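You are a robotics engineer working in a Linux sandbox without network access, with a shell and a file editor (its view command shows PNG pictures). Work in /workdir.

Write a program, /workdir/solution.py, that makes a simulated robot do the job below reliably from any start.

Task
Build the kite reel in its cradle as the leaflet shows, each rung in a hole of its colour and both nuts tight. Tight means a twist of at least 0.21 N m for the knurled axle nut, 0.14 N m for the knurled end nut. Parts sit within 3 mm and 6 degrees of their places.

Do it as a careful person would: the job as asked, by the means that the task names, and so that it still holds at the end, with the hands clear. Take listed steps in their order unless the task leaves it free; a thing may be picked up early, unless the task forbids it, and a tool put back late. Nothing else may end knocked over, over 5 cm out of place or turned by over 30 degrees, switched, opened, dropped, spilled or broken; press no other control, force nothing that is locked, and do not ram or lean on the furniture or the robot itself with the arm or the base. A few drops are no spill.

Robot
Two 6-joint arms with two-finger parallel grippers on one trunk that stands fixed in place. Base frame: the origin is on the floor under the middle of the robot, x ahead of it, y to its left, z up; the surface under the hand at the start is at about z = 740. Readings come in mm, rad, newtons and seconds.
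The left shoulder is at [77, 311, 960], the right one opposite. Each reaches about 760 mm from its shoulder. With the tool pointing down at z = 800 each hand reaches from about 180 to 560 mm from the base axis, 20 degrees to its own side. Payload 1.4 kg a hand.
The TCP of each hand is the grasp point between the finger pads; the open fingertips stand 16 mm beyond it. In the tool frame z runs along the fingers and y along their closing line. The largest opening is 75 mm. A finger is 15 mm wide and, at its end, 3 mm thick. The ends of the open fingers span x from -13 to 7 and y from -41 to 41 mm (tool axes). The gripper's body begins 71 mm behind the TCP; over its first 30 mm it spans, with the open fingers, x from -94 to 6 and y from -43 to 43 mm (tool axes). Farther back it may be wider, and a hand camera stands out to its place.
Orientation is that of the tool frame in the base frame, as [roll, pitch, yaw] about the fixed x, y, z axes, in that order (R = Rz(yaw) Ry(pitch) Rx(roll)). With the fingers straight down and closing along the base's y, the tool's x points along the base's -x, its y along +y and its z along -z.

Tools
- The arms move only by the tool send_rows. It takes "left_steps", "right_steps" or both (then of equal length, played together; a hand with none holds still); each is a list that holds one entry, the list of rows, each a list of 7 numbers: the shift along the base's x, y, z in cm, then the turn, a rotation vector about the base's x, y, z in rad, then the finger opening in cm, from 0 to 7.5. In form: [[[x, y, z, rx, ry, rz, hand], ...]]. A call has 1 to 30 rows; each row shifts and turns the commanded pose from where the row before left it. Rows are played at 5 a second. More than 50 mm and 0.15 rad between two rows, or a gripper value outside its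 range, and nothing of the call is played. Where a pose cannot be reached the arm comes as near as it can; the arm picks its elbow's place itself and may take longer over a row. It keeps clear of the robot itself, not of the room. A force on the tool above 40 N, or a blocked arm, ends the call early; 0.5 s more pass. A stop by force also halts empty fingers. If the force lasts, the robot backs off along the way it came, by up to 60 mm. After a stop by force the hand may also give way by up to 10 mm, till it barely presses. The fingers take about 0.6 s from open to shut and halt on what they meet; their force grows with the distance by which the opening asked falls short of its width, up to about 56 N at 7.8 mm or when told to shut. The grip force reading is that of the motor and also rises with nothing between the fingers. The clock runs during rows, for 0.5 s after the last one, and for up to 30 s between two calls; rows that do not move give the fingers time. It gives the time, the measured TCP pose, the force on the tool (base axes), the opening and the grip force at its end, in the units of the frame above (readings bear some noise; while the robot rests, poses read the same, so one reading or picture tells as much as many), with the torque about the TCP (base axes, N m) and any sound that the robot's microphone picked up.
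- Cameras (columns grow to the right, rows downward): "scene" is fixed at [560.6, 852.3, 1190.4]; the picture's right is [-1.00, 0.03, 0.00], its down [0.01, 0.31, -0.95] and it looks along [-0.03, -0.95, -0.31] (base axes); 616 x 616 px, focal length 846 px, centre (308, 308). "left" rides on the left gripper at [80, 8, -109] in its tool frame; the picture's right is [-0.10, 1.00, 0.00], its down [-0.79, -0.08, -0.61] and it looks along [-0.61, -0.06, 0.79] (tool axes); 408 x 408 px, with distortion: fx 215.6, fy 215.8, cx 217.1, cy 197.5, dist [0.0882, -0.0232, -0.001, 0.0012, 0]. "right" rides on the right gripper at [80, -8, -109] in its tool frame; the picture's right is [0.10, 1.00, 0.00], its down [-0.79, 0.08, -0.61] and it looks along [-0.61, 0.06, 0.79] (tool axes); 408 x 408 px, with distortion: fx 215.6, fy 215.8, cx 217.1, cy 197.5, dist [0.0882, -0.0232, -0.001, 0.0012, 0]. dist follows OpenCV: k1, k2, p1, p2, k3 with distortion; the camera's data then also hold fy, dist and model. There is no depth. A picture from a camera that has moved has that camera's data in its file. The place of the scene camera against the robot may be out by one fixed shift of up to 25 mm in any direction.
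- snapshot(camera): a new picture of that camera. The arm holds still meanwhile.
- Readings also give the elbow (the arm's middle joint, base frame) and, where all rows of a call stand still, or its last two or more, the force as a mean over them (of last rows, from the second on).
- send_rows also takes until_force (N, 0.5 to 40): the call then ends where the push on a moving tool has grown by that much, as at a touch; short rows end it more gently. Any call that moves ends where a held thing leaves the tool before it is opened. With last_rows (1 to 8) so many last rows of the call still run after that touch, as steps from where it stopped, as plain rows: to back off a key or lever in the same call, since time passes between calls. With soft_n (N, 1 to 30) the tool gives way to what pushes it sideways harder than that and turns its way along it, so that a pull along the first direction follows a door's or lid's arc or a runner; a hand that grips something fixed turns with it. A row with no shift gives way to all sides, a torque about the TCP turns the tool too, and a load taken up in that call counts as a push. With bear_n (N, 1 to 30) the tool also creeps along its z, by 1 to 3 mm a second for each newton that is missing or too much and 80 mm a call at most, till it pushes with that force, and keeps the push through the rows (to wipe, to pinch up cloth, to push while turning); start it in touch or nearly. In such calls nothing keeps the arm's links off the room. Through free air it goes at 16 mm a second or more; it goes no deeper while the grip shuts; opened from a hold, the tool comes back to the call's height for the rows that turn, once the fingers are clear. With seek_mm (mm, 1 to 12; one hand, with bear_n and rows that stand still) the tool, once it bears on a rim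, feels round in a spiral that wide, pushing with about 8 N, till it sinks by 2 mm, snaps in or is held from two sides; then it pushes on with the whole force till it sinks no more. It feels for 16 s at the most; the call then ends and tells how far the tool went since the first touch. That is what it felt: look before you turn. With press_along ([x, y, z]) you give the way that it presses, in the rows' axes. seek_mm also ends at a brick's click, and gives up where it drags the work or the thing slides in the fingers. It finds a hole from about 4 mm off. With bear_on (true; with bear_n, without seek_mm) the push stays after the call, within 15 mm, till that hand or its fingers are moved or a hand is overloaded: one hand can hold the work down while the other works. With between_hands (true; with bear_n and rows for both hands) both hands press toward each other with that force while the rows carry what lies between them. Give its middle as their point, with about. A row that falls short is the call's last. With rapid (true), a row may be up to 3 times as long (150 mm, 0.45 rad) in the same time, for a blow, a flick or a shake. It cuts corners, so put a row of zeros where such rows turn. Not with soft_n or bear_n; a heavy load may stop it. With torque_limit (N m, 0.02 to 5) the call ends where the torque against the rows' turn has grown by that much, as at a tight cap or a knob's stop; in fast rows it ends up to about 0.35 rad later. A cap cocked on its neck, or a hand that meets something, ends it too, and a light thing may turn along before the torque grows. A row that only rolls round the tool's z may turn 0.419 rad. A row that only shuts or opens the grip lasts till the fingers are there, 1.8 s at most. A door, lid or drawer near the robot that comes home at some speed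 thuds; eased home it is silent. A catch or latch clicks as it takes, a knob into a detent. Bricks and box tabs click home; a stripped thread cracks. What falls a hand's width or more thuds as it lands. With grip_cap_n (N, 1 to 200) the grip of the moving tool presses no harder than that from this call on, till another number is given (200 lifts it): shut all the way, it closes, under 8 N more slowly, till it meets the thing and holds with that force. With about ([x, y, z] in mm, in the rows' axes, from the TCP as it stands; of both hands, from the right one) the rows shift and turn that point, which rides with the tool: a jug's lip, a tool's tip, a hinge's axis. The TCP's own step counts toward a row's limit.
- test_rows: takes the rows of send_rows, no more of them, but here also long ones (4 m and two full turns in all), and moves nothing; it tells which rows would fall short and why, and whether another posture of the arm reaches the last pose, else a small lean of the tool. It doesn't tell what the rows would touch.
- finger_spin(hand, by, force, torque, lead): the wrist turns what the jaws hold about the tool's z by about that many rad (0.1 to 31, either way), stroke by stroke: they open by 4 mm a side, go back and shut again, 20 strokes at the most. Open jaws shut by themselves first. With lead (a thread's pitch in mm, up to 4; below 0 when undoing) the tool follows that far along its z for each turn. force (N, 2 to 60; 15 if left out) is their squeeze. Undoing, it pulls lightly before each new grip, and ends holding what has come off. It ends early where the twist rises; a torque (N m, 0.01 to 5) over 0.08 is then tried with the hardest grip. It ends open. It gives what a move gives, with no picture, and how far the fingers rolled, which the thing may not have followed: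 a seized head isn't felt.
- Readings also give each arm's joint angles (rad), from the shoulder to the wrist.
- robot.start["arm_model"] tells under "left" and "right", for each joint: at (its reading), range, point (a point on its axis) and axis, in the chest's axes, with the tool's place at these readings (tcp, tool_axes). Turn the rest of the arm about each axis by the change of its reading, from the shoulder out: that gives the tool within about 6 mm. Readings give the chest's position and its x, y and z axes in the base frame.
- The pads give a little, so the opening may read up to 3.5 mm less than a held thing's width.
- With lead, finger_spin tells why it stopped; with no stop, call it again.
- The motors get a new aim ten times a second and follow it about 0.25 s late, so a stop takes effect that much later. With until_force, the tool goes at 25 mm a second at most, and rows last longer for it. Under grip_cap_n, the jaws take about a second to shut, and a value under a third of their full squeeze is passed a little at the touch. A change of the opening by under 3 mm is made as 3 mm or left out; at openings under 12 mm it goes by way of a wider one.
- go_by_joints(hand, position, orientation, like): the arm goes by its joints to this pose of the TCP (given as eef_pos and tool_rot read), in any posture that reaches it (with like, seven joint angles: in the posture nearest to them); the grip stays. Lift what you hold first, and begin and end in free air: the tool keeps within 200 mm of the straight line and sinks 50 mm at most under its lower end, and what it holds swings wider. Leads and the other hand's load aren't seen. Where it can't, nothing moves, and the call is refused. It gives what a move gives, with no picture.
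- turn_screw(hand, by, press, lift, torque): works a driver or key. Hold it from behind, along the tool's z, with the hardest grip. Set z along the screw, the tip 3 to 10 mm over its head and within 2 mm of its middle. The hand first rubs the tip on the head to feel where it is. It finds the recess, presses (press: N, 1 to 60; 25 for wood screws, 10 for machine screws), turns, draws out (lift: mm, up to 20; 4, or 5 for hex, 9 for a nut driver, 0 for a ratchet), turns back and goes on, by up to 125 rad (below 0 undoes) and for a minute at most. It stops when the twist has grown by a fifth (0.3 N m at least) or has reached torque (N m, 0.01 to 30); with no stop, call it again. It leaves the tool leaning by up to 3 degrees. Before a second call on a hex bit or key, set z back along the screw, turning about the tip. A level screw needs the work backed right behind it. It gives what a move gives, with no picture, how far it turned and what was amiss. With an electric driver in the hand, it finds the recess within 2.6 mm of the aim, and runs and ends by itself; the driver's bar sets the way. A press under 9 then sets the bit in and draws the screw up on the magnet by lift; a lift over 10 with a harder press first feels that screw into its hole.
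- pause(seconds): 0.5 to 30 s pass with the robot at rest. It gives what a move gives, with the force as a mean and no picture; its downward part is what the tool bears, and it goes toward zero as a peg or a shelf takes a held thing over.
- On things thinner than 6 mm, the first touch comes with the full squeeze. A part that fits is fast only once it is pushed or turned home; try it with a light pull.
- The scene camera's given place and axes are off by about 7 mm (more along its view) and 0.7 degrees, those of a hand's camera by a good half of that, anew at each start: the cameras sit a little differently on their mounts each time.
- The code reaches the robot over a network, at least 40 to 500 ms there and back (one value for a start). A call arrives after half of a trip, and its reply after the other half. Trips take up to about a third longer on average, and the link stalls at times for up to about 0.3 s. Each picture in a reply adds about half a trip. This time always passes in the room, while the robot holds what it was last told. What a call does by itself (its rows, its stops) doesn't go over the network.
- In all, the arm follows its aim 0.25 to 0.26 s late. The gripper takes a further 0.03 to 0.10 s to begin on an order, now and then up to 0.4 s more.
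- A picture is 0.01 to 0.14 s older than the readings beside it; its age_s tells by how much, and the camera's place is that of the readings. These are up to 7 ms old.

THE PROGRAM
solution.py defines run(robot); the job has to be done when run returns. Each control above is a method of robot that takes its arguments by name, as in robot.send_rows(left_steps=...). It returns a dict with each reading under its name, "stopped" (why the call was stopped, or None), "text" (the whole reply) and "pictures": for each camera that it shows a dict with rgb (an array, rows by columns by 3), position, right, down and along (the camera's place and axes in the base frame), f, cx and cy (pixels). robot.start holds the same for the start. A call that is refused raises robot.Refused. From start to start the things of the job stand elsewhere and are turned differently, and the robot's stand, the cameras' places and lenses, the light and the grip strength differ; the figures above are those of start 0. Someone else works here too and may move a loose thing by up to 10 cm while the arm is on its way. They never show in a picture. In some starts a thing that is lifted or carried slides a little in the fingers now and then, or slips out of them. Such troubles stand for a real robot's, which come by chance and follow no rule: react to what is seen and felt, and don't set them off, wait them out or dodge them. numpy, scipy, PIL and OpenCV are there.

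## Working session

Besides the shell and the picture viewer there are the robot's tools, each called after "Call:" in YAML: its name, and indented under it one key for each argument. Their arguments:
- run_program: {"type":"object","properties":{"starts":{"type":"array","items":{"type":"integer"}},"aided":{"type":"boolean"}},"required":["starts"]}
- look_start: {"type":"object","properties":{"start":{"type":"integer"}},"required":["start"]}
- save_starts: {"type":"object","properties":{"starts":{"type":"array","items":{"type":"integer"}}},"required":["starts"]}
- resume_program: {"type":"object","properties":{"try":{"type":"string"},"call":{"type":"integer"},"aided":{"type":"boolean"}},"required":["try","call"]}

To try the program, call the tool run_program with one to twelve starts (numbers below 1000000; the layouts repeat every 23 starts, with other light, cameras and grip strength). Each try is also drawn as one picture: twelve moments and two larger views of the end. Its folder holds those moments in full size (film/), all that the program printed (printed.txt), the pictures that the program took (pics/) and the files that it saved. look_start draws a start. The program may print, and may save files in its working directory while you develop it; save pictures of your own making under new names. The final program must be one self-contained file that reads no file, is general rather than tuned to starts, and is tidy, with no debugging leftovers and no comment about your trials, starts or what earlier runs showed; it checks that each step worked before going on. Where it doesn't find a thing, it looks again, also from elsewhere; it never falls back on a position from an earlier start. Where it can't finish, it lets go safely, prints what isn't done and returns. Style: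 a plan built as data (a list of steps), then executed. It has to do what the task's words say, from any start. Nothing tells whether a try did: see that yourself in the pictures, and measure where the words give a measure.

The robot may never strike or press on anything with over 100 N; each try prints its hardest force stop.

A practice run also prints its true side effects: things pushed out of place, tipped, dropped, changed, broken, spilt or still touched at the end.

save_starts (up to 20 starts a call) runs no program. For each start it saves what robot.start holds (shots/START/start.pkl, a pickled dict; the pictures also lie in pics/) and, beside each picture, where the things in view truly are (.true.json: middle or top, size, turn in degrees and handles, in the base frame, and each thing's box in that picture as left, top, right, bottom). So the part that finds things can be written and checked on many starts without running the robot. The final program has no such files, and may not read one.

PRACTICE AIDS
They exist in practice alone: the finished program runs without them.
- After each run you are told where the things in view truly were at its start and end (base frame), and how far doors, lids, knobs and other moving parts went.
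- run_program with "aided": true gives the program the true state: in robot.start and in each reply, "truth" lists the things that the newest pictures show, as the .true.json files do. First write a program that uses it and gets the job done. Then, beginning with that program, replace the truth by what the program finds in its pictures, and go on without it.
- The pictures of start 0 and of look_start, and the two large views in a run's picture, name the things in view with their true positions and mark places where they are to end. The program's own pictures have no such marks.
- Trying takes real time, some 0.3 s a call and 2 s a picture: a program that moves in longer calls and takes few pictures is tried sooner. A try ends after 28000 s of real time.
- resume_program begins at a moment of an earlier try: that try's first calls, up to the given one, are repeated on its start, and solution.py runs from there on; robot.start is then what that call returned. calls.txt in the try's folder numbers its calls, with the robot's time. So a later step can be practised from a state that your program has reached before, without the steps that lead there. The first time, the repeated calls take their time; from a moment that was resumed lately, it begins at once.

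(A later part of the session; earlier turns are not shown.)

```bash
cd /workdir; cat src/80_plan* src/90_run* src/20_solids*; cat dev/harness.py
```

```text
# ----------------------------------------------------------------------------
# The plan
# ----------------------------------------------------------------------------
ATTEMPTS = 5


@dataclass
class Fit:
    """Puts a part on the axle or into a hole, its middle at that height over the bottom cheek."""
    kind: Kind
    height: float
    hole: int = None

    def __str__(self):
        return f"fit the {self.kind.name}" + ("" if self.hole is None else f" in hole {self.hole}")

    def seat(self, disc):
        foot = DISC_TOP + self.height - self.kind.height / 2
        if self.hole is not None:
            return Seat(disc @ shift(HOLES[self.hole] + [0, 0, self.height]), [DISC_TOP - foot], RINGS)
        snags = [level - foot for level in (AXLE_TOP, AXLE_SHOULDER, PIN_TOP) if level > foot + 4 and (level != PIN_TOP or self.kind is CHEEK)]
        return Seat(disc @ shift(0, 0, self.height), snags or [AXLE_TOP - foot], SLEEVED_AXLE if foot > AXLE_TOP - 20 else AXLE)

    def do(self, shop):
        if not shop.loose(self.kind):
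            raise Lost(f"no {self.kind.name} is to be seen")
        seat, part = self.seat(shop.disc), shop.loose(self.kind)[0]
        choice = choose(shop, shop.loose(self.kind), seat)
        if choice is None:
            bring_near(shop, part, partial(handy, shop, self.kind, seat))
            choice = choose(shop, shop.loose(self.kind), seat)
        if choice is None:
            raise Trouble(f"no arm can bring the {self.kind.name} to its place")
        arm, part = choice.arm, choice.part
        take(shop, choice)
        try:
            put(shop, arm, seat)
            part.fitted = sits(shop, part, [each.look() for each in shop.arms if each is arm or seat.marks is not RINGS])
        except Lost as trouble:
            print(f"Looking for it, as {trouble}.")
            part.pose = seat.pose
        shop.park(shop.other(arm))
        shop.park(arm)
        part.fitted = part.fitted or sits(shop, part, shop.inspect(place(seat.pose)), sure=0.36)
        if not part.fitted:
            raise Lost(f"the {self.kind.name} does not sit in its place")


@dataclass
class Tighten:
    """Turns a nut down its thread to about that height, till it takes that twist from fingers with that squeeze."""
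    kind: Kind
    height: float
    pitch: float
    twist: float
    squeeze: float

    def __str__(self):
        return f"tighten the {self.kind.name}"

    def do(self, shop):
        nut = next(part for part in shop.parts if part.kind is self.kind)
        tight = tighten(shop, nut, self)
        for arm in shop.arms:
            shop.park(arm)
        if not tight:
            raise Trouble(f"the {self.kind.name} does not get tight")


@dataclass
class Gather:
    """Brings parts nearer while the reel is still low, where they would be out of reach at their turn."""
    fits: list

    def __str__(self):
        return "gather the far parts"

    def do(self, shop):
        for k, fit in enumerate(self.fits):
            later = copy(shop)
            later.parts = [part for part in shop.parts if all(part.kind is not done.kind for done in self.fits[:k])]
            later.parts += [Part(done.kind, done.seat(shop.disc).pose, True) for done in self.fits[:k]]
            for part in shop.loose(fit.kind) if fit.hole is None else ():
                suits = partial(handy, later, fit.kind, fit.seat(shop.disc))
                if not suits(part.pose):
                    bring_near(shop, part, suits)


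def make_plan(disc):
    """The leaflet's steps. The far holes come first, as the hand has to pass over the near ones."""
    holes = np.argsort(-carry(disc, HOLES)[:, 0])
    steps = [
        Fit(HUB, 25.0),
        *(Fit(RUNGS[HOLE_COLOURS[hole]], 24.3, hole) for hole in holes),
        Fit(CHEEK, 61.0),
        Fit(STEEL, 74.3),
        Fit(AXLE_NUT, 90.3),
        Tighten(AXLE_NUT, 83.3, pitch=1.25, twist=0.27, squeeze=50),
        Fit(GUARD, 92.8),
        Fit(SLEEVE, 130.3),
        Fit(NYLON, 167.3),
        Fit(END_NUT, 186.3),
        Tighten(END_NUT, 180.3, pitch=1.0, twist=0.185, squeeze=42),
    ]
    return [Gather([step for step in steps if isinstance(step, Fit)]), *steps]


def stand_down(shop):
    """Sets down what is held and parks both arms."""
    for arm in sorted(shop.arms, key=lambda arm: arm.load is not None):
        if arm.load:
            set_down(shop, arm)
        shop.park(arm)


def carry_out(shop, step):
    """Does a step; after trouble it clears the hands, looks over the bench anew and tries again."""
    for attempt in range(ATTEMPTS):
        try:
            if attempt:
                stand_down(shop)
                shop.survey_again()
            return step.do(shop)
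        except Trouble as trouble:
            print(f"Could not {step} yet: {trouble}.")
    if not isinstance(step, Gather):
        raise Trouble(f"{ATTEMPTS} tries to {step} failed")
    stand_down(shop)


def run(robot):
    shop, to_do = Workshop(robot), ["find the reel and its parts"]
    try:
        for arm in shop.arms:
            shop.park(arm)
        for arm in shop.arms:
            shop.calibrate_arm(arm)
        shop.take_stock()
        to_do = make_plan(shop.disc)
        while to_do:
            carry_out(shop, to_do[0])
            del to_do[0]
        print("The reel is built.")
    except Exception as trouble:
        print(f"Stopped: {trouble}. Not done: {'; '.join(map(str, to_do))}.")
        with suppress(Trouble, robot.Refused):
            stand_down(shop)


# ----------------------------------------------------------------------------
# Shapes of the kit and of the hands
# ----------------------------------------------------------------------------
BENCH = 740.0
DISC_TOP = BENCH + 52.7
PIN_TOP = BENCH + 110.0
AXLE_SHOULDER = BENCH + 138.0
AXLE_TOP = BENCH + 233.7
HOLE_CIRCLE = 52.0
HOLES = circle(HOLE_CIRCLE, count=8)
HOLE_COLOURS = ["red", "green"] * 4


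class Solid:
    """A convex body, kept as its corners and its faces."""

    def __init__(self, corners, faces=None):
        self.corners = np.asarray(corners, float)
        self.faces = np.unique(ConvexHull(self.corners).equations.round(6), axis=0) if faces is None else faces

    def at(self, pose):
        return Solid(carry(pose, self.corners), self.faces @ inverse(pose))

    def distance(self, points):
        return (points @ self.faces[:, :3].T + self.faces[:, 3]).max(-1)

    def hides(self, points, eye, margin):
        """Which points lie behind this body, grown by margin, as seen from eye."""
        start = self.faces[:, :3] @ eye + self.faces[:, 3] - margin
        rate = (points - eye) @ self.faces[:, :3].T
        share = -start / np.where(np.abs(rate) < 1e-9, 1e-9, rate)
        enter = np.where(rate < 0, share, 0).max(-1)
        leave = np.where(rate < 0, 1, share).min(-1)
        return enter < np.minimum(leave, 1)


@dataclass
class Drum:
    """A round piece of a thing, about the thing's z; flat where low equals high, not looked for without paint."""
    radius: float
    low: float
    high: float
    paint: str
    centre: tuple = (0.0, 0.0, 0.0)

    def __post_init__(self):
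        self.middle = np.add(self.centre, [0, 0, (self.low + self.high) / 2])
        ends = [circle(self.radius, z, 12) + self.centre for z in (self.low, self.high)]
        self.solid = Solid(np.vstack(ends)) if self.high > self.low else None

    def skin(self, step=6.0):
        """Points all over the side and the ends."""
        rings = [(self.radius, z) for z in np.linspace(self.low, self.high, int((self.high - self.low) / step) + 2)]
        rings += [(r, z) for r in np.arange(self.radius - 1.5 * step, 2, -1.5 * step) for z in (self.low, self.high)]
        return np.vstack([circle(r, z, int(6.3 * r / step) + 2) for r, z in rings]) + self.centre

    def shows_outline(self, eye, pixel):
        return self.paint and (self.solid or self.radius * abs(unit(eye - self.middle)[2]) > 1.2 * pixel)

    def outline(self, eye, step):
        """Points along the outline as seen from eye, and the outline's direction there."""
        eye = eye - self.centre
        facing = np.arctan2(eye[1], eye[0])
        half = np.arccos(min(self.radius / norm(eye[:2]), 1.0))
        points, along = [], []
        for z, side in ((self.high, 1), (self.low, -1))[:2 if self.solid else 1]:
            first, last = (half, 2 * np.pi - half) if (eye[2] - z) * side > 0 else (-half, half)
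            first, last = (first, last) if self.solid else (0, 2 * np.pi)
            a = facing + spread(first, last, min(step / self.radius, 0.5))
            points.append(np.c_[self.radius * np.cos(a), self.radius * np.sin(a), 0 * a + z])
            along.append(np.c_[-np.sin(a), np.cos(a), 0 * a])
        for a in (facing - half, facing + half) if self.solid else ():
            z = spread(self.low, self.high, step)
            points.append(np.c_[0 * z + self.radius * np.cos(a), 0 * z + self.radius * np.sin(a), z])
            along.append(np.tile([0.0, 0.0, 1.0], (len(z), 1)))
        return np.vstack(points) + self.centre, np.vstack(along)


class Wire:
    """An outline given as a chain of points round a middle."""
    solid = None

    def __init__(self, chain, middle, paint):
        self.chain, self.middle, self.paint = np.asarray(chain, float), np.asarray(middle, float), paint

    def shows_outline(self, eye, pixel):
        return True

    def outline(self, eye, step):
        pieces = [(a + np.outer(spread(0, 1, 0.5 * step / norm(b - a)), b - a), unit(b - a))
                  for a, b in zip(self.chain, self.chain[1:])]
        return np.vstack([p for p, _ in pieces]), np.vstack([0 * p + along for p, along in pieces])


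def spread(first, last, step):
    count = max(1, int(round((last - first) / step)))
    return first + (np.arange(count) + 0.5) * (last - first) / count


def slab(profile, half_width, middle=0.0):
    """A solid from its (x, z) profile in the tool frame."""
    return Solid([(x, middle + y, z) for x, z in profile for y in (-half_width, half_width)])


FINGER = Solid([(x, y, z) for x, z, thick in ((7.3, 14.8, 3), (-5, 16, 3), (-13, 12, 4), (7.3, -16, 10), (7.3, -46, 21),
                                              (7.3, -71, 25), (-92, -71, 25)) for y in (0, thick)])
PALM = slab([(6, -71), (-94, -71), (-94, -101), (6, -101)], 44)
MOTOR = slab([(-12, -101), (-76, -101), (-76, -200), (-12, -200)], 33)
CAMERA = {hand: slab([(100.5, -123), (88, -105), (70, -118), (83, -136)], 13, 8 * s) for hand, s in SIDE.items()}
CAMERA_ROD = {hand: slab([(86, -112), (86, -128), (-14, -152), (-14, -134)], 8, 6 * s) for hand, s in SIDE.items()}
CAMERA_SQUINT = rad(52.4)


def hand_solids(hand, gap):
    """The two fingers, then the rest of the hand, in the tool frame."""
    finger = FINGER.at(shift(0, gap / 2, 0))
    return [finger, finger.at(np.diag([1.0, -1, 1, 1])), PALM, MOTOR, CAMERA[hand], CAMERA_ROD[hand]]


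FINGER_EDGE = np.array([(-26, 0, -14.5), (-12, 0, 6.2), (-2.8, 0, 15.4), (7.3, 0.15, 14.8), (7.3, 2.57, 14.8),
                        (7.3, 3.95, 8), (7.3, 5.9, -4), (7.3, 9.45, -18)])


def finger_edges(gap):
    """The ends of both fingers as their own camera sees them, in the tool frame."""
    return [Wire((FINGER_EDGE + [0, gap / 2, 0]) * [1, s, 1], (3, s * (gap / 2 + 1.5), -5), "dark") for s in (1, -1)]


RINGS = [Drum(11.0, 0, 0, colour, hole) for hole, colour in zip(HOLES, HOLE_COLOURS)]
DISC = Drum(75.0, -40, 0, None)
AXLE = [Drum(2.87, 97, AXLE_TOP - DISC_TOP, "metal")]
SLEEVED_AXLE = [Drum(2.87, 169, AXLE_TOP - DISC_TOP, "metal"), Drum(13.6, 95.8, 164.8, "black")]
REEL_POINTS = np.vstack([DISC.skin(9), Drum(4.0, 0, AXLE_TOP - DISC_TOP, None).skin(5)])


# ---- dev harness (not part of the final program) ----
import pickle as _pk, time as _tm, traceback as _tb, os as _os, json as _js, sys as _sys, copy as _cp, functools as _ft
_EV = []; _CK = {}; _R = [None]
class _Rec:
    def __init__(s, robot, n=0):
        s._r = robot; s.start = robot.start; s.Refused = robot.Refused; s.log = {n: ('start', {}, s.strip(robot.start))}; s.n = n
    def strip(s, rep):
        d = {k: v for k, v in rep.items() if k != 'text' or rep.get('stopped') or 'icrophone' in v or 'ound' in v or 'out of reach' in v}
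        if 'pictures' in d: d['pictures'] = {c: dict(p, rgb=cv2.imencode('.png', np.asarray(p['rgb']))[1]) for c, p in d['pictures'].items()}
        return d
    def __getattr__(s, name):
        if name.startswith('__'): raise AttributeError(name)
        def call(**kw):
            rep = getattr(s._r, name)(**kw); s.n += 1
            s.log[s.n] = (name, kw, s.strip(rep))
            if 'text' in s.log[s.n][2]: _ev('text', text=rep['text'])
            return rep
        return call
def _ev(what, **kw): _EV.append(dict(kw, what=what, n=_R[0].n))
def _name(drums):
    return 'rings' if drums is RINGS else 'axle' if drums is AXLE else next((k.name for k in KIT if k.drums is drums), '?')
def _wrap(owner, name, after):
    f = owner[name] if isinstance(owner, dict) else getattr(owner, name)
    @_ft.wraps(f)
    def g(*a, **k):
        n0 = _R[0].n if _R[0] else 0
        try: r = f(*a, **k)
        except Exception as e:
            _ev('raise', fn=name, text=repr(e), n0=n0); raise
        after(r, n0, *a, **k); return r
    if isinstance(owner, dict): owner[name] = g
    else: setattr(owner, name, g)
def _looked(v, n0, arm): v.n = _R[0].n; _ev('view', hand=arm.hand, gap=v.gap, slack=v.slack)
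_wrap(Arm, 'look', _looked)
_print = print
def print(*a):
    _print(*a)
    if _R[0]: _ev('print', text=' '.join(map(str, a)))
_fit = fit_poses
def fit_poses(views, subjects, anchored=True):
    before = [s.pose for s in subjects]; _fit(views, subjects, anchored)
    if _sys._getframe(1).f_code.co_name != 'examine': _ev('fit', fn=_sys._getframe(1).f_code.co_name, views=[v.n for v in views], anchored=anchored, subjects=[
        dict(name=_name(s.drums), before=b, pose=s.pose, spread=s.spread, search=s.search, support=s.support, score=agreement(s), screens=[(x.corners.astype('f4'), x.faces.astype('f4')) for x in s.screens]) for s, b in zip(subjects, before)])
_G = globals()
_wrap(_G, 'lower', lambda r, n0, arm, goal, snags: _ev('lower', left=r, n0=n0, goal=goal, snags=snags, hand=arm.hand))
_wrap(_G, 'work_in', lambda r, n0, *a: _ev('work_in', left=r))
_wrap(_G, 'take', lambda r, n0, shop, c: _ev('take', n0=n0, hand=c.arm.hand, name=c.part.kind.name, gap=c.arm.gap, grasp=c.arm.grasp, cost=c.cost, pose=c.part.pose, grip=c.grip))
_wrap(_G, 'sits', lambda r, n0, *a, **k: _ev('sits', ok=r))
_wrap(_G, 'is_home', lambda r, n0, *a: _ev('home', ok=r))
_wrap(_G, 'tighten', lambda r, n0, *a: _ev('tighten', ok=r, n0=n0))
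_wring = wring; _PROBED = set()
def wring(arm, nut, stroke, thread, firm):
    if nut.kind.name not in _PROBED and _CFG.get('probe'): _PROBED.add(nut.kind.name); _ev('probe', stopped=_wring(arm, nut, stroke, thread, True))
    return _wring(arm, nut, stroke, thread, firm)
_wrap(_G, 'watch', lambda r, n0, *a: _ev('watch', n0=n0))
_wrap(_G, 'drag', lambda r, n0, shop, w: _ev('drag', n0=n0, tools=w.tools, pull=w.pull, name=w.part.kind.name, hand=w.arm.hand))
_wrap(_G, 'insert', lambda r, n0, *a: _ev('insert', n0=n0))
_wrap(_G, 'bring_near', lambda r, n0, shop, part, s: _ev('bring', n0=n0, name=part.kind.name))
_wrap(Workshop, 'find_again', lambda r, n0, shop, part: _ev('found', n0=n0, was=part.pose, parts=[(p.kind.name, p.pose) for p in shop.loose(part.kind)]))
_wrap(_G, 'put', lambda r, n0, *a: _ev('put', n0=n0))
_wrap(_G, 'set_down', lambda r, n0, *a: _ev('set_down', n0=n0))
_wrap(Workshop, 'take_stock', lambda r, n0, shop: _ev('stock', n0=n0, parts=[(p.kind.name, p.pose, p.fitted) for p in shop.parts], missing=[k.name for k in shop.missing()]))
def _state(shop):
    return dict(disc=shop.disc, bench=vars(shop.bench), parts=[(p.kind.name, p.pose, p.fitted) for p in shop.parts],
                arms={a.hand: dict(errors=a.model.errors, wood=a.model.wood, mount=a.model.read_mount, slack=a.slack, opening=a.opening) for a in shop.arms})
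def _restore(robot, st):
    shop = Workshop.__new__(Workshop); shop.arms = []; shop.views = []; shop.unseen = []; shop.disc = st['disc']
    shop.bench = BenchMap.__new__(BenchMap); vars(shop.bench).update(st['bench'])
    if 'room' in st['bench']: shop.bench.bare = vars(shop.bench).pop('room') > 0
    shop.parts = [Part({k.name: k for k in KIT}[n], p, fitted=f) for n, p, f in st['parts']]
    for h in ('right', 'left'):
        a = Arm.__new__(Arm); d = st['arms'][h]; a.robot, a.hand, a.model, a.load, a.grasp, a.slack, a.opening = robot, h, ArmModel(h), None, None, d['slack'], d['opening']
        a.model.read_mount, a.model.wood = d['mount'], d['wood']; a.model.set(d['errors']); a.note(robot.start); a.sync(); shop.arms.append(a)
    return shop
_carry_out = carry_out; _CFG = {}; _PLAN = []
class _Stop(Exception): pass
def carry_out(shop, step):
    _PLAN[:] = _PLAN or [str(s) for s in make_plan(shop.disc)]; k = _PLAN.index(str(step)) - 1
    _CK[k] = (_R[0].n, _state(shop)); _ev('step', k=k, name=str(step))
    if k >= _CFG.get('until', 99): raise _Stop()
    if k in _CFG.get('skip', ()): return
    if _CFG.get('once'): 
        try: return step.do(shop)
        except Trouble as e: print('TROUBLE', step, e); raise _Stop()
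    return _carry_out(shop, step)
_run = run
def run(robot):
    _CFG.update(_js.load(open('/workdir/dev/cfg.json'))); t = _tm.process_time()
    try:
        if 'resume' in _CFG:
            n, st = _pk.load(open('/workdir/runs/%s/ckpt.pkl' % _CFG['resume'], 'rb'))[_CFG['from']]
            _R[0] = rec = _Rec(robot, n); shop = _restore(rec, st); _PLAN[:] = map(str, make_plan(_pk.load(open('/workdir/runs/%s/ckpt.pkl' % _CFG['resume'], 'rb'))[0][1]['disc']))
            if 'exec' in _CFG: exec(open(_CFG['exec']).read(), dict(_G, shop=shop, robot=rec))
            for step in make_plan(_pk.load(open('/workdir/runs/%s/ckpt.pkl' % _CFG['resume'], 'rb'))[0][1]['disc'])[_CFG['from'] + 1:]: carry_out(shop, step)
        else:
            _R[0] = rec = _Rec(robot); _run(rec)
    except _Stop: pass
    except Exception: print(_tb.format_exc()[-900:])
    print('calls', rec.n, 'cpu %.0f' % (_tm.process_time() - t), 'last step', max(_CK, default=None))
    _pk.dump(rec.log, open('log.pkl', 'wb')); _pk.dump(_EV, open('ev.pkl', 'wb')); _pk.dump(_CK, open('ckpt.pkl', 'wb'))
```

```bash
cd /workdir; cat src/40_find*; cat dev/fake.py dev/synth.py dev/state.py dev/brief.py; cat tools/ed.py
```

```text
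# ----------------------------------------------------------------------------
# Finding parts
# ----------------------------------------------------------------------------
def lowest(kind, pose):
    """How far a part reaches below its middle."""
    return kind.height / 2 * abs(pose[2, 2]) + kind.drums[0].radius * np.sin(tilt_of(pose))


def patches(view, kind, level):
    """For each patch of the kind's paint and size: where it lies on that level, and the way it stretches."""
    painted, light = view.paint(kind.paint) > 0.5, view.colour[..., 1] / view.model.wood[1]
    masks = [cv2.morphologyEx(mask.astype(np.uint8), cv2.MORPH_OPEN, np.ones((3, 3), np.uint8))
             for mask in [painted] + [painted & (light > floor) for floor in (0.75, 1.0) if kind is HUB]]
    body, found = kind.drums[0], []
    sizes = np.array([np.pi * body.radius**2, 2 * body.radius * (body.high - body.low)])
    for contour in (c for mask in masks for c in cv2.findContours(mask, cv2.RETR_LIST, cv2.CHAIN_APPROX_NONE)[0]):
        if 8 < len(contour) < 700:
            rim = view.on_level(contour[:, 0].astype(float), level)[:, :2]
            m = cv2.moments(cv2.convexHull(rim.astype(np.float32)))
            spot = np.array([m["m10"], m["m01"], level * m["m00"]]) / max(m["m00"], 1e-6)
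            steep = -unit(spot - place(view.camera))[2]
            if steep > 0.25 and 0.3 * sizes.min() < m["m00"] * steep < 1.6 * sizes.sum():
                found.append((*spot, 0.5 * np.arctan2(2 * m["mu11"], m["mu20"] - m["mu02"])))
    return found


def guesses(kind, views, level, wanted):
    """Spots at which views show a patch, the best attested first, each with the way the patch stretches."""
    found = [(*patch, k) for k, view in enumerate(views) for patch in patches(view, kind, level) if wanted(np.array(patch[:3]))]
    found = np.array(found).reshape(-1, 5)
    near = norm(found[:, None, :2] - found[:, :2], axis=-1) < 6 + 0.1 * kind.height + 0.2 * kind.drums[0].radius
    onlookers = 3 + sum(view.shows(found[:, :3]) & (unit(place(view.camera) - found[:, :3])[:, 2] > 0.4) for view in views)
    while near.any():
        votes = np.array([len(set(found[row, 4])) for row in near])
        group = near[(votes * (votes > 1) / onlookers).argmax()].copy()
        if votes.max() < 2:
            return
        yield found[group, :3].mean(0), np.angle(np.exp(2j * found[group, 3]).sum()) / 2
        near[group], near[:, group] = False, False


def best_views(views, kind, pose, screens, count):
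    """Near views that show most of a part, taken from places well apart."""
    points = carry(pose, kind.skin[::max(1, len(kind.skin) // 24)])
    rays = np.array([place(pose) - place(view.camera) for view in views])
    merit = np.array([view.shows(points, screens).mean() ** 2 for view in views]) * (1 - 2 * unit(rays)[:, 2]) / norm(rays, axis=1)
    chosen = []
    while len(chosen) < count and merit.max() > 3e-4:
        chosen.append(views[merit.argmax()])
        merit *= np.clip(norm(unit(rays) - unit(rays[merit.argmax()]), axis=1) / 0.4, 0, 1) ** 0.5
    return chosen


def agreement(subject):
    """The share of a fitted outline that found an edge, each view counting by the root of its points."""
    weight = np.sqrt(subject.support[:, 0])
    return weight @ subject.support[:, 1] / (weight.sum() + 1.5)


def turned_to_holes(pose, views):
    """The top cheek's pose, spun so that its holes lie on the darkest spots."""
    spins = pose @ turn(Z, rad(np.arange(0, 45, 1.5)))
    holes = carry(spins, HOLES - [0, 0, 2])
    light = sum(lookup(view.colour, view.project(holes)).sum((1, 2)) for view in views)
    return spins[light.argmin()]


def examine(kind, poses, views, screens):
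    """Fits a part from each of the poses; returns the best agreement and the part, or 0 and None."""
    views = best_views(views, kind, poses[0], screens, 4)
    best = (0.0, None)
    for pose in poses if views else ():
        subject = Subject(kind.drums, pose, leeway(4, 3, 8 if kind.height < 20 else 4), screens)
        fit_poses(views, [subject], anchored=False)
        if kind is CHEEK:
            subject = Subject(kind.drums, turned_to_holes(subject.pose, views), leeway(2, 2, 2, 2), screens, (0,))
            fit_poses(views, [subject], anchored=False)
        best = max(best, (agreement(subject), Part(kind, subject.pose)), key=lambda entry: entry[0])
        if best[0] < 0.25 and tilt_of(pose) < 0.1:
            break
    return best


def bed_of(part):
    """The nearest of the levels that such a part usually stands on."""
    levels = BENCH + np.array(part.kind.rests)
    return levels[np.abs(levels + part.kind.height / 2 - part.pose[2, 3]).argmin()]


def bedded(part):
    """The part, put exactly upright on its bed if it is nearly so."""
    z = bed_of(part) + part.kind.height / 2
    if tilt_of(part.pose) < rad(9) and abs(z - part.pose[2, 3]) < 4 + part.kind.height / 20:
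        part.pose = shift(*place(part.pose)[:2], z) @ turn(Z, yaw_of(part.pose))
    return part


def stances(kind):
    """For each way a part may lie: the level of its middle and its turns for a patch that stretches along x."""
    leans = [shift(0, 0, 4) @ turn(Z, a) @ turn(Y, rad(28)) for a in rad(np.arange(0, 360, 60)) if kind in (AXLE_NUT, END_NUT)]
    for rest in kind.rests:
        yield BENCH + rest + kind.height / 2, [np.eye(4)] + leans
    if kind.height > 0.45 * kind.width and kind is not CHEEK:
        headings = (0, 90) if kind.reversible else (0, 90, 180, 270)
        yield BENCH + kind.radius, [turn(Z, a) @ turn(Y, np.pi / 2) for a in rad(headings)]


def apart(a, b):
    """Whether two parts can both be there."""
    return norm(place(a.pose) - place(b.pose)) > 0.8 * (a.kind.radius + b.kind.radius) * (1 - 0.5 * tilt_of(a.pose) / np.pi)


def find(kind, count, views, wanted, screens, known):
    """Up to that many parts of a kind that the views agree on, the surest first. Known poses are tried before others."""
    found, sure = [], 0.45 if kind.height > 60 or kind is CHEEK else 0.62
    least = sure if kind in (STEEL, NYLON) else 0.7 * sure
    tries = ([shift(spot) @ turn(Z, stretch) @ pose for pose in turns] for level, turns in stances(kind)
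             for spot, stretch in islice(guesses(kind, views, level, wanted), 3 * count + 6))
    for poses in chain(([pose] for pose in known), tries):
        score, part = examine(kind, poses, views, screens)
        if score > least and wanted(place(part.pose)) and part.pose[2, 3] - lowest(kind, part.pose) > BENCH - 5:
            rivals = [entry for entry in found if not apart(part, entry[1])]
            if all(score > other for other, _ in rivals):
                found = sorted([entry for entry in found if entry not in rivals] + [(score, part)], key=lambda entry: -entry[0])
        if sum(score > sure for score, _ in found) >= count:
            break
    return [bedded(part) for _, part in found[:count]]


# ----------------------------------------------------------------------------
# The bench from above
# ----------------------------------------------------------------------------
CELL = 4.0
GRID = shift(*np.meshgrid(np.arange(200, 950, CELL), np.arange(-520, 760, CELL), indexing="ij"), BENCH + 8)[..., :3, 3]
CRADLE_HALF = 89.0
WORK_RADIUS = 480.0


def blot(radius):
    return cv2.getStructuringElement(cv2.MORPH_ELLIPSE, (2 * int(radius / CELL) + 1,) * 2)


class BenchMap:
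    """Where the boards lie and where the bench is bare. Boards far from the reel belong to another job."""

    def __init__(self, views, disc):
        total = np.zeros(GRID.shape[:2] + (5,))
        for view in views:
            seen = view.shows(GRID.reshape(-1, 3)).reshape(GRID.shape[:2])
            rays = place(view.camera) - GRID[seen]
            layers = np.dstack([view.colour / view.model.wood, view.paint("board")]).astype(np.float32)
            values = np.c_[lookup(layers, view.project(GRID[seen])), np.ones(len(rays))]
            total[seen] += values * (rays[:, 2] ** 3 / norm(rays, axis=1) ** 5)[:, None]
        mean = total[..., :4] / np.maximum(total[..., 4:], 1e-12)
        local = carry(inverse(disc), GRID)[..., :2]
        cradle = np.abs(local).max(-1) < CRADLE_HALF
        mask = ((mean[..., 3] > 0.22) & (np.abs(local).max(-1) > CRADLE_HALF + 6)).astype(np.uint8)
        self.ours, self.theirs = np.zeros((2,) + cradle.shape, np.uint8)
        contours, nesting = cv2.findContours(mask, cv2.RETR_CCOMP, cv2.CHAIN_APPROX_NONE)
        cv2.fillPoly(mask, [c for c, inner in zip(contours, nesting[0, :, 3] >= 0) if inner and cv2.contourArea(c) * CELL**2 < 3500], 1)
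        mask = cv2.morphologyEx(mask, cv2.MORPH_OPEN, np.ones((5, 5), np.uint8))
        for contour in cv2.findContours(mask, cv2.RETR_EXTERNAL, cv2.CHAIN_APPROX_NONE)[0]:
            column, row = contour[:, 0].mean(0).astype(int)
            if min(cv2.minAreaRect(contour)[1]) * CELL > 32:
                cv2.fillPoly(self.ours if norm(local[row, column]) < 400 else self.theirs, [cv2.convexHull(contour)], 1)
        self.cradle, self.reel = cradle, place(disc)
        shade = np.log(mean[..., :3] + 0.06)
        shade -= np.median(shade[(norm(local, axis=-1) < 250) & ~cradle & (self.ours == 0)], axis=0)
        self.bare = (np.abs(shade[..., 1]) < 0.45) & (np.abs(shade - shade[..., 1:2]).max(-1) < 0.14)

    def note_under(self, parts):
        """The bench is bare under loose parts and their shadows."""
        for part in parts:
            self.bare |= norm((GRID - place(part.pose))[..., :2], axis=-1) < part.kind.radius + 12 + 0.15 * part.kind.height

    def room(self, parts):
        """For each cell of the grid, how far the bare bench round the cradle reaches from it."""
        _, areas = cv2.connectedComponents((self.bare & ~self.cradle & (self.ours + self.theirs == 0)).astype(np.uint8))
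        beside = areas[cv2.dilate(self.cradle.astype(np.uint8), blot(40)) > 0]
        room = CELL * cv2.distanceTransform(np.isin(areas, beside[beside > 0]).astype(np.uint8), cv2.DIST_L2, 5)
        for part in parts:
            extent = max(part.kind.radius, part.kind.height / 2 * np.sin(tilt_of(part.pose)))
            room = np.minimum(room, norm((GRID - place(part.pose))[..., :2], axis=-1) - extent)
        return room

    def wanted(self, spot):
        """Whether a part of this job can lie there."""
        row, column = np.clip(np.round((spot - GRID[0, 0])[:2] / CELL).astype(int), 0, np.array(GRID.shape[:2]) - 1)
        return 60 < norm((spot - self.reel)[:2]) < WORK_RADIUS and not self.theirs[row, column]

    def points(self, parts):
        """Obstacles: our boards with room for pegs and sockets except round flat parts, and what stands on the others."""
        def dots(mask, every):
            inner = cv2.erode(mask, blot(4)) > 0
            inner[::every, ::every] = False
            return GRID[(mask > 0) & ~inner]

        boards = dots(self.ours, 2)
        near_flat = np.zeros(len(boards), bool)
        for part in (part for part in parts if part.kind.height < 20):
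            near_flat |= norm((boards - place(part.pose))[:, :2], axis=-1) < part.kind.radius + 31
        others = dots(self.theirs, 4)[::2]
        behind = others[others[:, 0] > self.reel[0]]
        return np.vstack([boards, boards[~near_flat] + [0, 0, 17], dots(self.cradle.astype(np.uint8), 3) + [0, 0, 5],
                          *(others + [0, 0, z] for z in range(0, 100, 18)), *(behind[::2] + [0, 0, z] for z in range(115, 420, 30))])
# ideal robot without pictures: runs the handling code's control flow offline
exec(open('/workdir/dev/synth.py').read())
class Bot:
    Refused=ValueError
    def __init__(s,rep):
        s.start=rep; s.P={}; s.gap={}; s.t=0; s.n=0; s.width=None; s.sweeps=0
        for h in SIDE:
            T=shift(rep[h+'_eef_pos']); T[:3,:3]=Rotation.from_euler('xyz',rep[h+'_tool_rot']).as_matrix(); s.P[h]=T; s.gap[h]=rep[h+'_finger_gap']
    def send_rows(s,**k):
        stopped=None
        for h in SIDE:
            rows=k.get(h+'_steps',[[]])[0]; assert len(rows)<=30
            for r in rows:
                assert norm(r[:3])<=5 and norm(r[3:6])<=0.15 and 0<=r[6]<=7.5,r
                s.P[h][:3,3]+=10*np.array(r[:3]); s.P[h][:3,:3]=Rotation.from_rotvec(r[3:6]).as_matrix()@s.P[h][:3,:3]; s.gap[h]=r[6]*10 or s.width or 0
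            s.t+=0.2*len(rows)
        s.t+=0.8; s.n+=1
        if 'torque_limit' in k:
            s.sweeps+=1; stopped='torque' if s.sweeps>20 else None
        d=dict(stopped=stopped,text='')
        for h in SIDE: d.update({h+'_eef_pos':place(s.P[h]).tolist(),h+'_tool_rot':Rotation.from_matrix(s.P[h][:3,:3]).as_euler('xyz'),h+'_finger_gap':s.gap[h],h+'_finger_force':0,h+'_moment':[0,0,0]})
        return d
class V:
    own_hand=[]
def look(arm): bot.pics+=1; return V()
Arm.look=look
def fit_poses(views,subjects,anchored=True):
    for s in subjects: s.support=np.array([[100,0.8]]*len(views))
_take=take
def take(shop,c):
    bot.width=c.part.kind.width; _take(shop,c)
_let=let_go
def let_go(arm,pose): bot.width=None; return _let(arm,pose)
_tighten=tighten
def tighten(shop,nut,th):
    bot.width=nut.kind.width; bot.sweeps=0; r=_tighten(shop,nut,th); bot.width=None; return r
Workshop.find_again=lambda shop,part: ([shop.park(a) for a in shop.arms],part)[1]
_drag=drag
def drag(shop,w): print('   drag',w.part.kind.name,w.arm.hand,w.pull.round(),(carry(w.tools[0],np.array([[7.3,0,14.8]]))[0]-place(w.part.pose)).round()); _drag(shop,w)
_sd=set_down
def set_down(shop,arm,suits=None):
    a=place(arm.load.pose); p=_sd(shop,arm,suits); print('   relay',p.kind.name,arm.hand,a.round(),place(p.pose).round()); return p
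def reading(shop):
    d={}
    for a in shop.arms: d.update({a.hand+'_eef_pos':place(a.read).tolist(),a.hand+'_tool_rot':Rotation.from_matrix(a.read[:3,:3]).as_euler('xyz'),a.hand+'_finger_gap':a.gap})
    return d
def dry(shop,label='',only=None):
    global bot
    bot=Bot(reading(shop)); bot.pics=0; out=[]; t0=time.time()
    for a in shop.arms: a.robot=bot
    for k,step in enumerate(make_plan(shop.disc),-1):
        t,n=bot.t,bot.n
        if only is None or k in only:
            try: step.do(shop); out.append('%d:%d'%(k,bot.n-n)); continue
            except Trouble as e:
                out.append('%d:!%s'%(k,e))
                for a in shop.arms: a.load=None
                bot.width=None
        if isinstance(step,Fit):
            p=shop.loose(step.kind)[0]; p.fitted=True; p.pose=step.seat(shop.disc).pose
        if isinstance(step,Tighten): next(p for p in shop.parts if p.kind is step.kind).pose[2,3]=DISC_TOP+step.height
    print(label,' '.join(out),'total %.0f s %d calls %d pics cpu %.0f'%(bot.t,bot.n,bot.pics,time.time()-t0),flush=True); return shop
if __file__.endswith('fake.py'):
    only=eval(sys.argv[1])
    for a in sys.argv[2:]:
        lay,dx=(a.split(',')+['0'])[:2]; dry(synth(int(lay),float(dx)),a,only)
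import sys; exec(open('/workdir/dev/state.py').read())
_R=Run('024_start51')
def synth(lay,dx=0.0):
    n,st=_R.ck[0]
    while 'left_eef_pos' not in _R.log[n][2]: n-=1
    shop=_restore(Fake(_R.log[n][2]),st)
    for a in shop.arms:
        e=ArmModel.EXPECTED.copy(); e[6]=dx; e[3]+=rad(dx/4); a.model.set(e); a.read=a.model.read_tool(a.posture(-SIDE[a.hand]*PARKED[0],*PARKED[1:])); a.sync()
    xy=[v[1] for v in LAYOUTS.values() if v[0]==lay][0]; shop.disc=shift(xy[0],xy[1],DISC_TOP)@turn(Z,rad(-45) if lay==0 else 0)
    T={}
    for c in ['scene','left','right']:
        for t in json.load(open(f'/workdir/shots/{lay}/pics/000_{c}.true.json'))['things']: T[(t['name'],tuple(t['centre']))]=dict(t,name=TN.get(t['name'],t['name']))
    T=list(T.values()); M=shop.bench; M.ours=0*M.ours; M.theirs=0*M.theirs; M.reel=place(shop.disc); M.cradle=np.abs(carry(inverse(shop.disc),GRID)[...,:2]).max(-1)<CRADLE_HALF
    F={}
    for nm,(x0,x1,y0,y1) in{'finger guard':(-143,38,-45,37),'steel washer':(-26,174,-40,38),'rung':(-91,95,-53,51)}.items():
        U=[t for t in T if nm in t['name']]; F[nm]=shift(np.mean([t['centre'] for t in U],0))@turn(Z,rad(U[0]['yaw'])); L=carry(inverse(F[nm]),GRID)
        M.ours[(L[...,0]>x0)&(L[...,0]<x1)&(L[...,1]>y0)&(L[...,1]<y1)]=1
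    shop.parts=[]
    for t in T:
        P=shift(t['centre'])@turn(Z,rad(t['yaw']))
        if t['tilt']:
            L=place(inverse(F['steel washer'])@P); d=np.array([np.clip(L[0],-16,164),np.clip(L[1],-28,28)]); a=np.arctan2(*(L[:2]-d)[::-1])+yaw_of(F['steel washer'])
            P=shift(t['centre'])@turn(Z,a)@turn(Y,rad(t['tilt']))
        shop.parts.append(Part(KN[t['name']],P))
    bare=(GRID[...,0]>345)&(GRID[...,1]>-440)&(GRID[...,1]<xy[1]+400)&((GRID[...,0]<xy[0]+175)|(GRID[...,1]>xy[1]+130))&(M.ours==0)&~M.cradle
    M.bare=bare
    return shop
def advance(shop,kind):
    """seats all parts that come before that kind"""
    for st in make_plan(shop.disc):
        if isinstance(st,Fit):
            p=next(p for p in shop.parts if p.kind is st.kind and not p.fitted)
            if st.kind is kind: return p,st.seat(shop.disc)
            p.pose=st.seat(shop.disc).pose; p.fitted=True
# restores the workshop of a logged run at a call number, with the load in hand
__name__='x'; _argv=sys.argv if 'sys' in dir() else None
exec(open('/workdir/dev/ev.py').read())
H=open('/workdir/dev/harness.py').read(); exec(H[H.index('def _restore'):H.index('_carry_out = carry_out')])
def state(name,n):
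    r=Run(name); k=max(k for k in r.ck if r.ck[k][0]<=n); m=n
    while 'left_eef_pos' not in r.log[m][2]: m-=1
    shop=_restore(Fake(r.log[m][2]),r.ck[k][1])
    T=[e for e in r.ev if e['what']=='take' and r.ck[k][0]<=e['n']<=n]
    if T:
        e=T[-1]; a=[a for a in shop.arms if a.hand==e['hand']][0]
        a.load=min((p for p in shop.parts if p.kind.name==e['name']),key=lambda p:norm(place(p.pose)-place(e['pose']))); a.grasp=e['grasp']
    return r,shop,make_plan(r.disc)[k+1]
def surveys(name):
    """yields (run, shop with the survey's views and fitted parts, event) for each take_stock of a run"""
    r=Run(name); prev=0
    for e in r.ev:
        if e['what'] in('raise','step'): prev=e['n']
        if e['what']=='stock':
            ks=[k for k in r.ck if r.ck[k][0]<=e['n0']]; k=max(ks) if ks else 0; m=e['n']
            while 'left_eef_pos' not in r.log[m][2]: m-=1
            shop=_restore(Fake(r.log[m][2]),r.ck[k][1])
            for a in shop.arms: a.model=r.model[a.hand]
            shop.views=[r.view(n) for n in r.vinfo if prev<n<=e['n0']]
            shop.parts=[Part(KN[n],p,f) for n,p,f in e['parts']]
            yield r,shop,e
def true_start(r):
    T={}
    for c in ['scene','left','right']:
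        for t in json.load(open(f'/workdir/shots/{r.start%23}/pics/000_{c}.true.json'))['things']: T[(t['name'],tuple(t['centre']))]=dict(t,name=TN.get(t['name'],t['name']),at=carry(r.G,np.array([t['centre']],float))[0])
    return list(T.values())
ALL=[d.split('/')[-2] for d in sorted(glob.glob('/workdir/runs/02[14]*/ev.pkl'))]
__name__='x'; exec(open('/workdir/dev/ev.py').read())
def brief(name):
    r=Run(name); out=[]
    for e in r.ev:
        w=e['what']
        if w=='step': out.append(' %d:'%e['k']); looks=set()
        elif not out: continue
        elif w=='take': out.append(e['hand'][0])
        elif w=='fit' and e['fn']=='locate_load' and e['views'][0] not in looks: looks.add(e['views'][0]); out.append('.')
        elif w=='lower' and e['left']>1.1: out.append('%d'%round(e['left'])+',')
        elif w=='home': out.append('' if e['ok'] else 'X')
        elif w=='sits': out.append('' if e['ok'] else '[NOSIT]')
        elif w=='raise': out.append('[%s@%d]'%(e['fn'],e['n']))
        elif w in('drag','set_down','found'): out.append('<%s>'%w)
        elif w=='probe': out.append('p%d'%e['stopped'])
        elif w=='stock': out.append('[stock]')
    print(name[4:],'L%d'%(r.start%23),''.join(out))
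for pat in sys.argv[1:]:
    for d in sorted(glob.glob('/workdir/runs/%s*/ev.pkl'%pat)): brief(d.split('/')[-2])
def sub(f,a,b):
    s=open(f).read(); assert s.count(a)==1,(f,a,s.count(a)); open(f,'w').write(s.replace(a,b))
def cut(f,a,b,new):
    s=open(f).read(); i=s.index(a); j=s.index(b,i) if b else len(s); open(f,'w').write(s[:i]+new+s[j:])
```

```bash
cd /workdir; python dev/brief.py 027 | cut -c1-330; python dev/brief.py 024 | cut -c1-260; ls runs | tail -60 | tr '\n' ' '
```

```text
start71 L2  -1:<drag><found>[take@93][bring_near@93][stock]<drag><found>l<set_down><found>r<set_down><found> 0:l. 1:r..4,. 2:l.. 3:r.5,. 4:r.. 5:r.. 6:r.4,. 7:l.. 8:r... 9:r..35, 10:r. 11:r..5, 12:p0 13:r..87,86,86,X.39,2, 14:r.85,2, 15:r. 16:r.. 17:p0
start73 L4  -1:<drag>[find_again@83][bring_near@83][stock][drag@111][bring_near@111][stock]<drag><found> 0:l.. 1:l... 2:l... 3:r.5,. 4:l..4,. 5:r.. 6:r.5,. 7:l.. 8:l.. 9:r..3, 10:l.9,8, 11:<drag><found>[stock]<drag><found>r...[NOSIT][NOSIT][stock][stock][stock]
start75 L6  -1:r<set_down><found> 0:r. 1:r... 2:r.. 3:l..6,. 4:r.. 5:r..6,. 6:r.. 7:r.5,.[put@340]
start78 L9  -1:l<set_down><found> 0:r.. 1:r..4,. 2:r..4,. 3:l.. 4:r.4,. 5:l.4,. 6:r.. 7:l.. 8:r.. 9:r.36,7,1, 10:r. 11:r. 12:p0 13:l. 14:l.81, 15:r.. 16:r.. 17:p0
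start79 L10  -1: 0:l.. 1:l.. 2:r.. 3:l.4,. 4:r.. 5:l.. 6:l.4,. 7:[take@283][stock][stock][stock][stock]
start80 L11  -1:<drag><found> 0:l.50,18,4, 1:l.4,. 2:l.. 3:l.. 4:l.5,.[put@232]
start83 L14  -1: 0:l.85,51,1, 1:l.4,. 2:r.4,. 3:l.4,. 4:r.. 5:l.4,. 6:l.. 7:l.5,. 8:r.5,. 9:r. 10:r..8,4,4,X4,4,4,X7,4,3, 11:[take@438][stock]r. 12:p0 13:l. 14:r. 15:r. 16:r..X.. 17:p0
start87 L18  -1: 0:l.86,81,31,17, 1:r.. 2:r.5,. 3:l.3,. 4:r... 5:r..4,. 6:r.5,. 7:l.. 8:r.. 9:r. 10:r.104,9, 11:r. 12:p0 13:l... 14:l.84,2, 15:r.. 16:[take@624][stock]r[put@660]<set_down>[stock]r.. 17:p0
start88 L19  -1: 0:l. 1:l.. 2:l... 3:r.4,. 4:l.4,. 5:l.4,. 6:r.. 7:l.5,. 8:l.5,. 9:r.36,7, 10:r.104,38,11,11,9,X8, 11:r. 12:p0 13:l...6, 14:l..20,5, 15:r.11,[NOSIT] 16:l.. 17:p0
start89 L20  -1:<drag><found> 0:l.1, 1:r.4,. 2:r.6,. 3:l.. 4:r.4,. 5:l.. 6:l.6,. 7:l.. 8:l.. 9:r. 10:l. 11:r. 12:p0 13:[take@529][stock]<drag><found>l. 14:l.83,52,39, 15:r.. 16:r.. 17:p0
start90 L21  -1: 0:r. 1:r.5,. 2:l.. 3:r.5,. 4:r... 5:r..5,. 6:r.. 7:l.. 8:r.5,. 9:r.. 10:r. 11:r. 12:p0 13:r.2, 14:l.. 15:r..10,8, 16:r... 17:p0
start91 L22  -1: 0:l.86,81, 1:r.. 2:l.4,. 3:r.. 4:l... 5:r.5,. 6:r.5,. 7:l.. 8:l.5,. 9:r. 10:l. 11:r. 12:p0 13:l.. 14:l.1, 15:l.9,7,7,X.[insert@600]...6,5,4,.[NOSIT][NOSIT][stock][stock][stock][stock]
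start39 L16  0:l. 1:r.5,. 2:r.5,. 3:l... 4:l.. 5:l.. 6:l.4,. 7:l.. 8:l.5,. 9:r.36,31,16,8,3, 10:r. 11:r. 12: 13:l..84,3, 14:r. 15:r..12,11,11,X..13,12,13,X.12,13,13,X..13,12,12,X..13,13,13,X..13,14,13,X.12,13,13,X[put@668][set_down@669][set_down@669]
start41 L18  0:l..181,188,193,X...99,86,50,18,2, 1:r.. 2:r.. 3:l.10,. 4:r.. 5:r.. 6:r.. 7:r..4,. 8:r.. 9:r[watch@381][put@381][set_down@381][set_down@381]
start44 L21  0:r.86,51,2, 1:r.5,. 2:l.. 3:r.. 4:r.. 5:r.. 6:r.. 7:[take@286][stock]r.. 8:r.4,. 9:r[watch@383][put@383][set_down@383][set_down@383]
start46 L0  0:l.80, 1:r.. 2:l.3,. 3:r.4,. 4:r.4,. 5:r.. 6:r.. 7:l.. 8:l.. 9:r. 10:[take@384][stock][take@443][stock][stock][take@557][stock]
start49 L3  0:l. 1:l..5,. 2:r.[put@150][set_down@151][set_down@151]
start51 L5  0:l.85,18,2, 1:r.. 2:l.. 3:r.4,. 4:r.. 5:r.. 6:r.4,. 7:l.3,. 8:r... 9:r. 10:r.9, 11:r.3,1, 12: 13:l.88,87, 14:l.. 15:r.. 16:r.. 17:
start53 L7  0:l.84, 1:l..[put@120][set_down@121][set_down@121]
start58 L12  0:r.176,85, 1:l..5,. 2:r.. 3:l.. 4:r.4,. 5:l.. 6:r.. 7:l... 8:l.. 9:r..35, 10:r.. 11:r.. 12: 13:l.86,87,86,X.86, 14:l.81,2, 15:r..12, 16:r... 17:
start59 L13  0:l.. 1:r.. 2:r.5,. 3:l... 4:r.4,. 5:l.4,. 6:r.5,. 7:l.4,. 8:l.4,. 9:r..35,8,3, 10:r. 11:r.2, 12: 13:l. 14:l.. 15:r.. 16:[take@609][stock]r..4,4,4,.X.4,. 17:
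start61 L15  0:r.. 1:r.. 2:r.5,. 3:l.. 4:r.. 5:l.. 6:r.. 7:l.. 8:l.. 9:r.... 10:l.52,19,8,3, 11:r.3, 12: 13:l. 14:l.2, 15:r.. 16:r... 17:
007_start11 007_start14 007_start17 007_start20 007_start33 007_start6 008_start7 009_start7 010_start7 011_start7 012_start7 013_start7 014_start7 015_start7 016_start7 017_start7 018_start7 019_start7 020_start23 020_start24 020_start25 020_start26 020_start27 020_start28 020_start29 020_start31 020_start32 020_start34 020_start36 020_start37 021_start31 021_start35 022_start31 023_start31 024_start39 024_start41 024_start44 024_start46 024_start47 024_start49 024_start51 024_start53 024_start56 024_start58 024_start59 024_start61 025_start49 026_start59 027_start71 027_start73 027_start75 027_start78 027_start79 027_start80 027_start83 027_start87 027_start88 027_start89 027_start90 027_start91 
```

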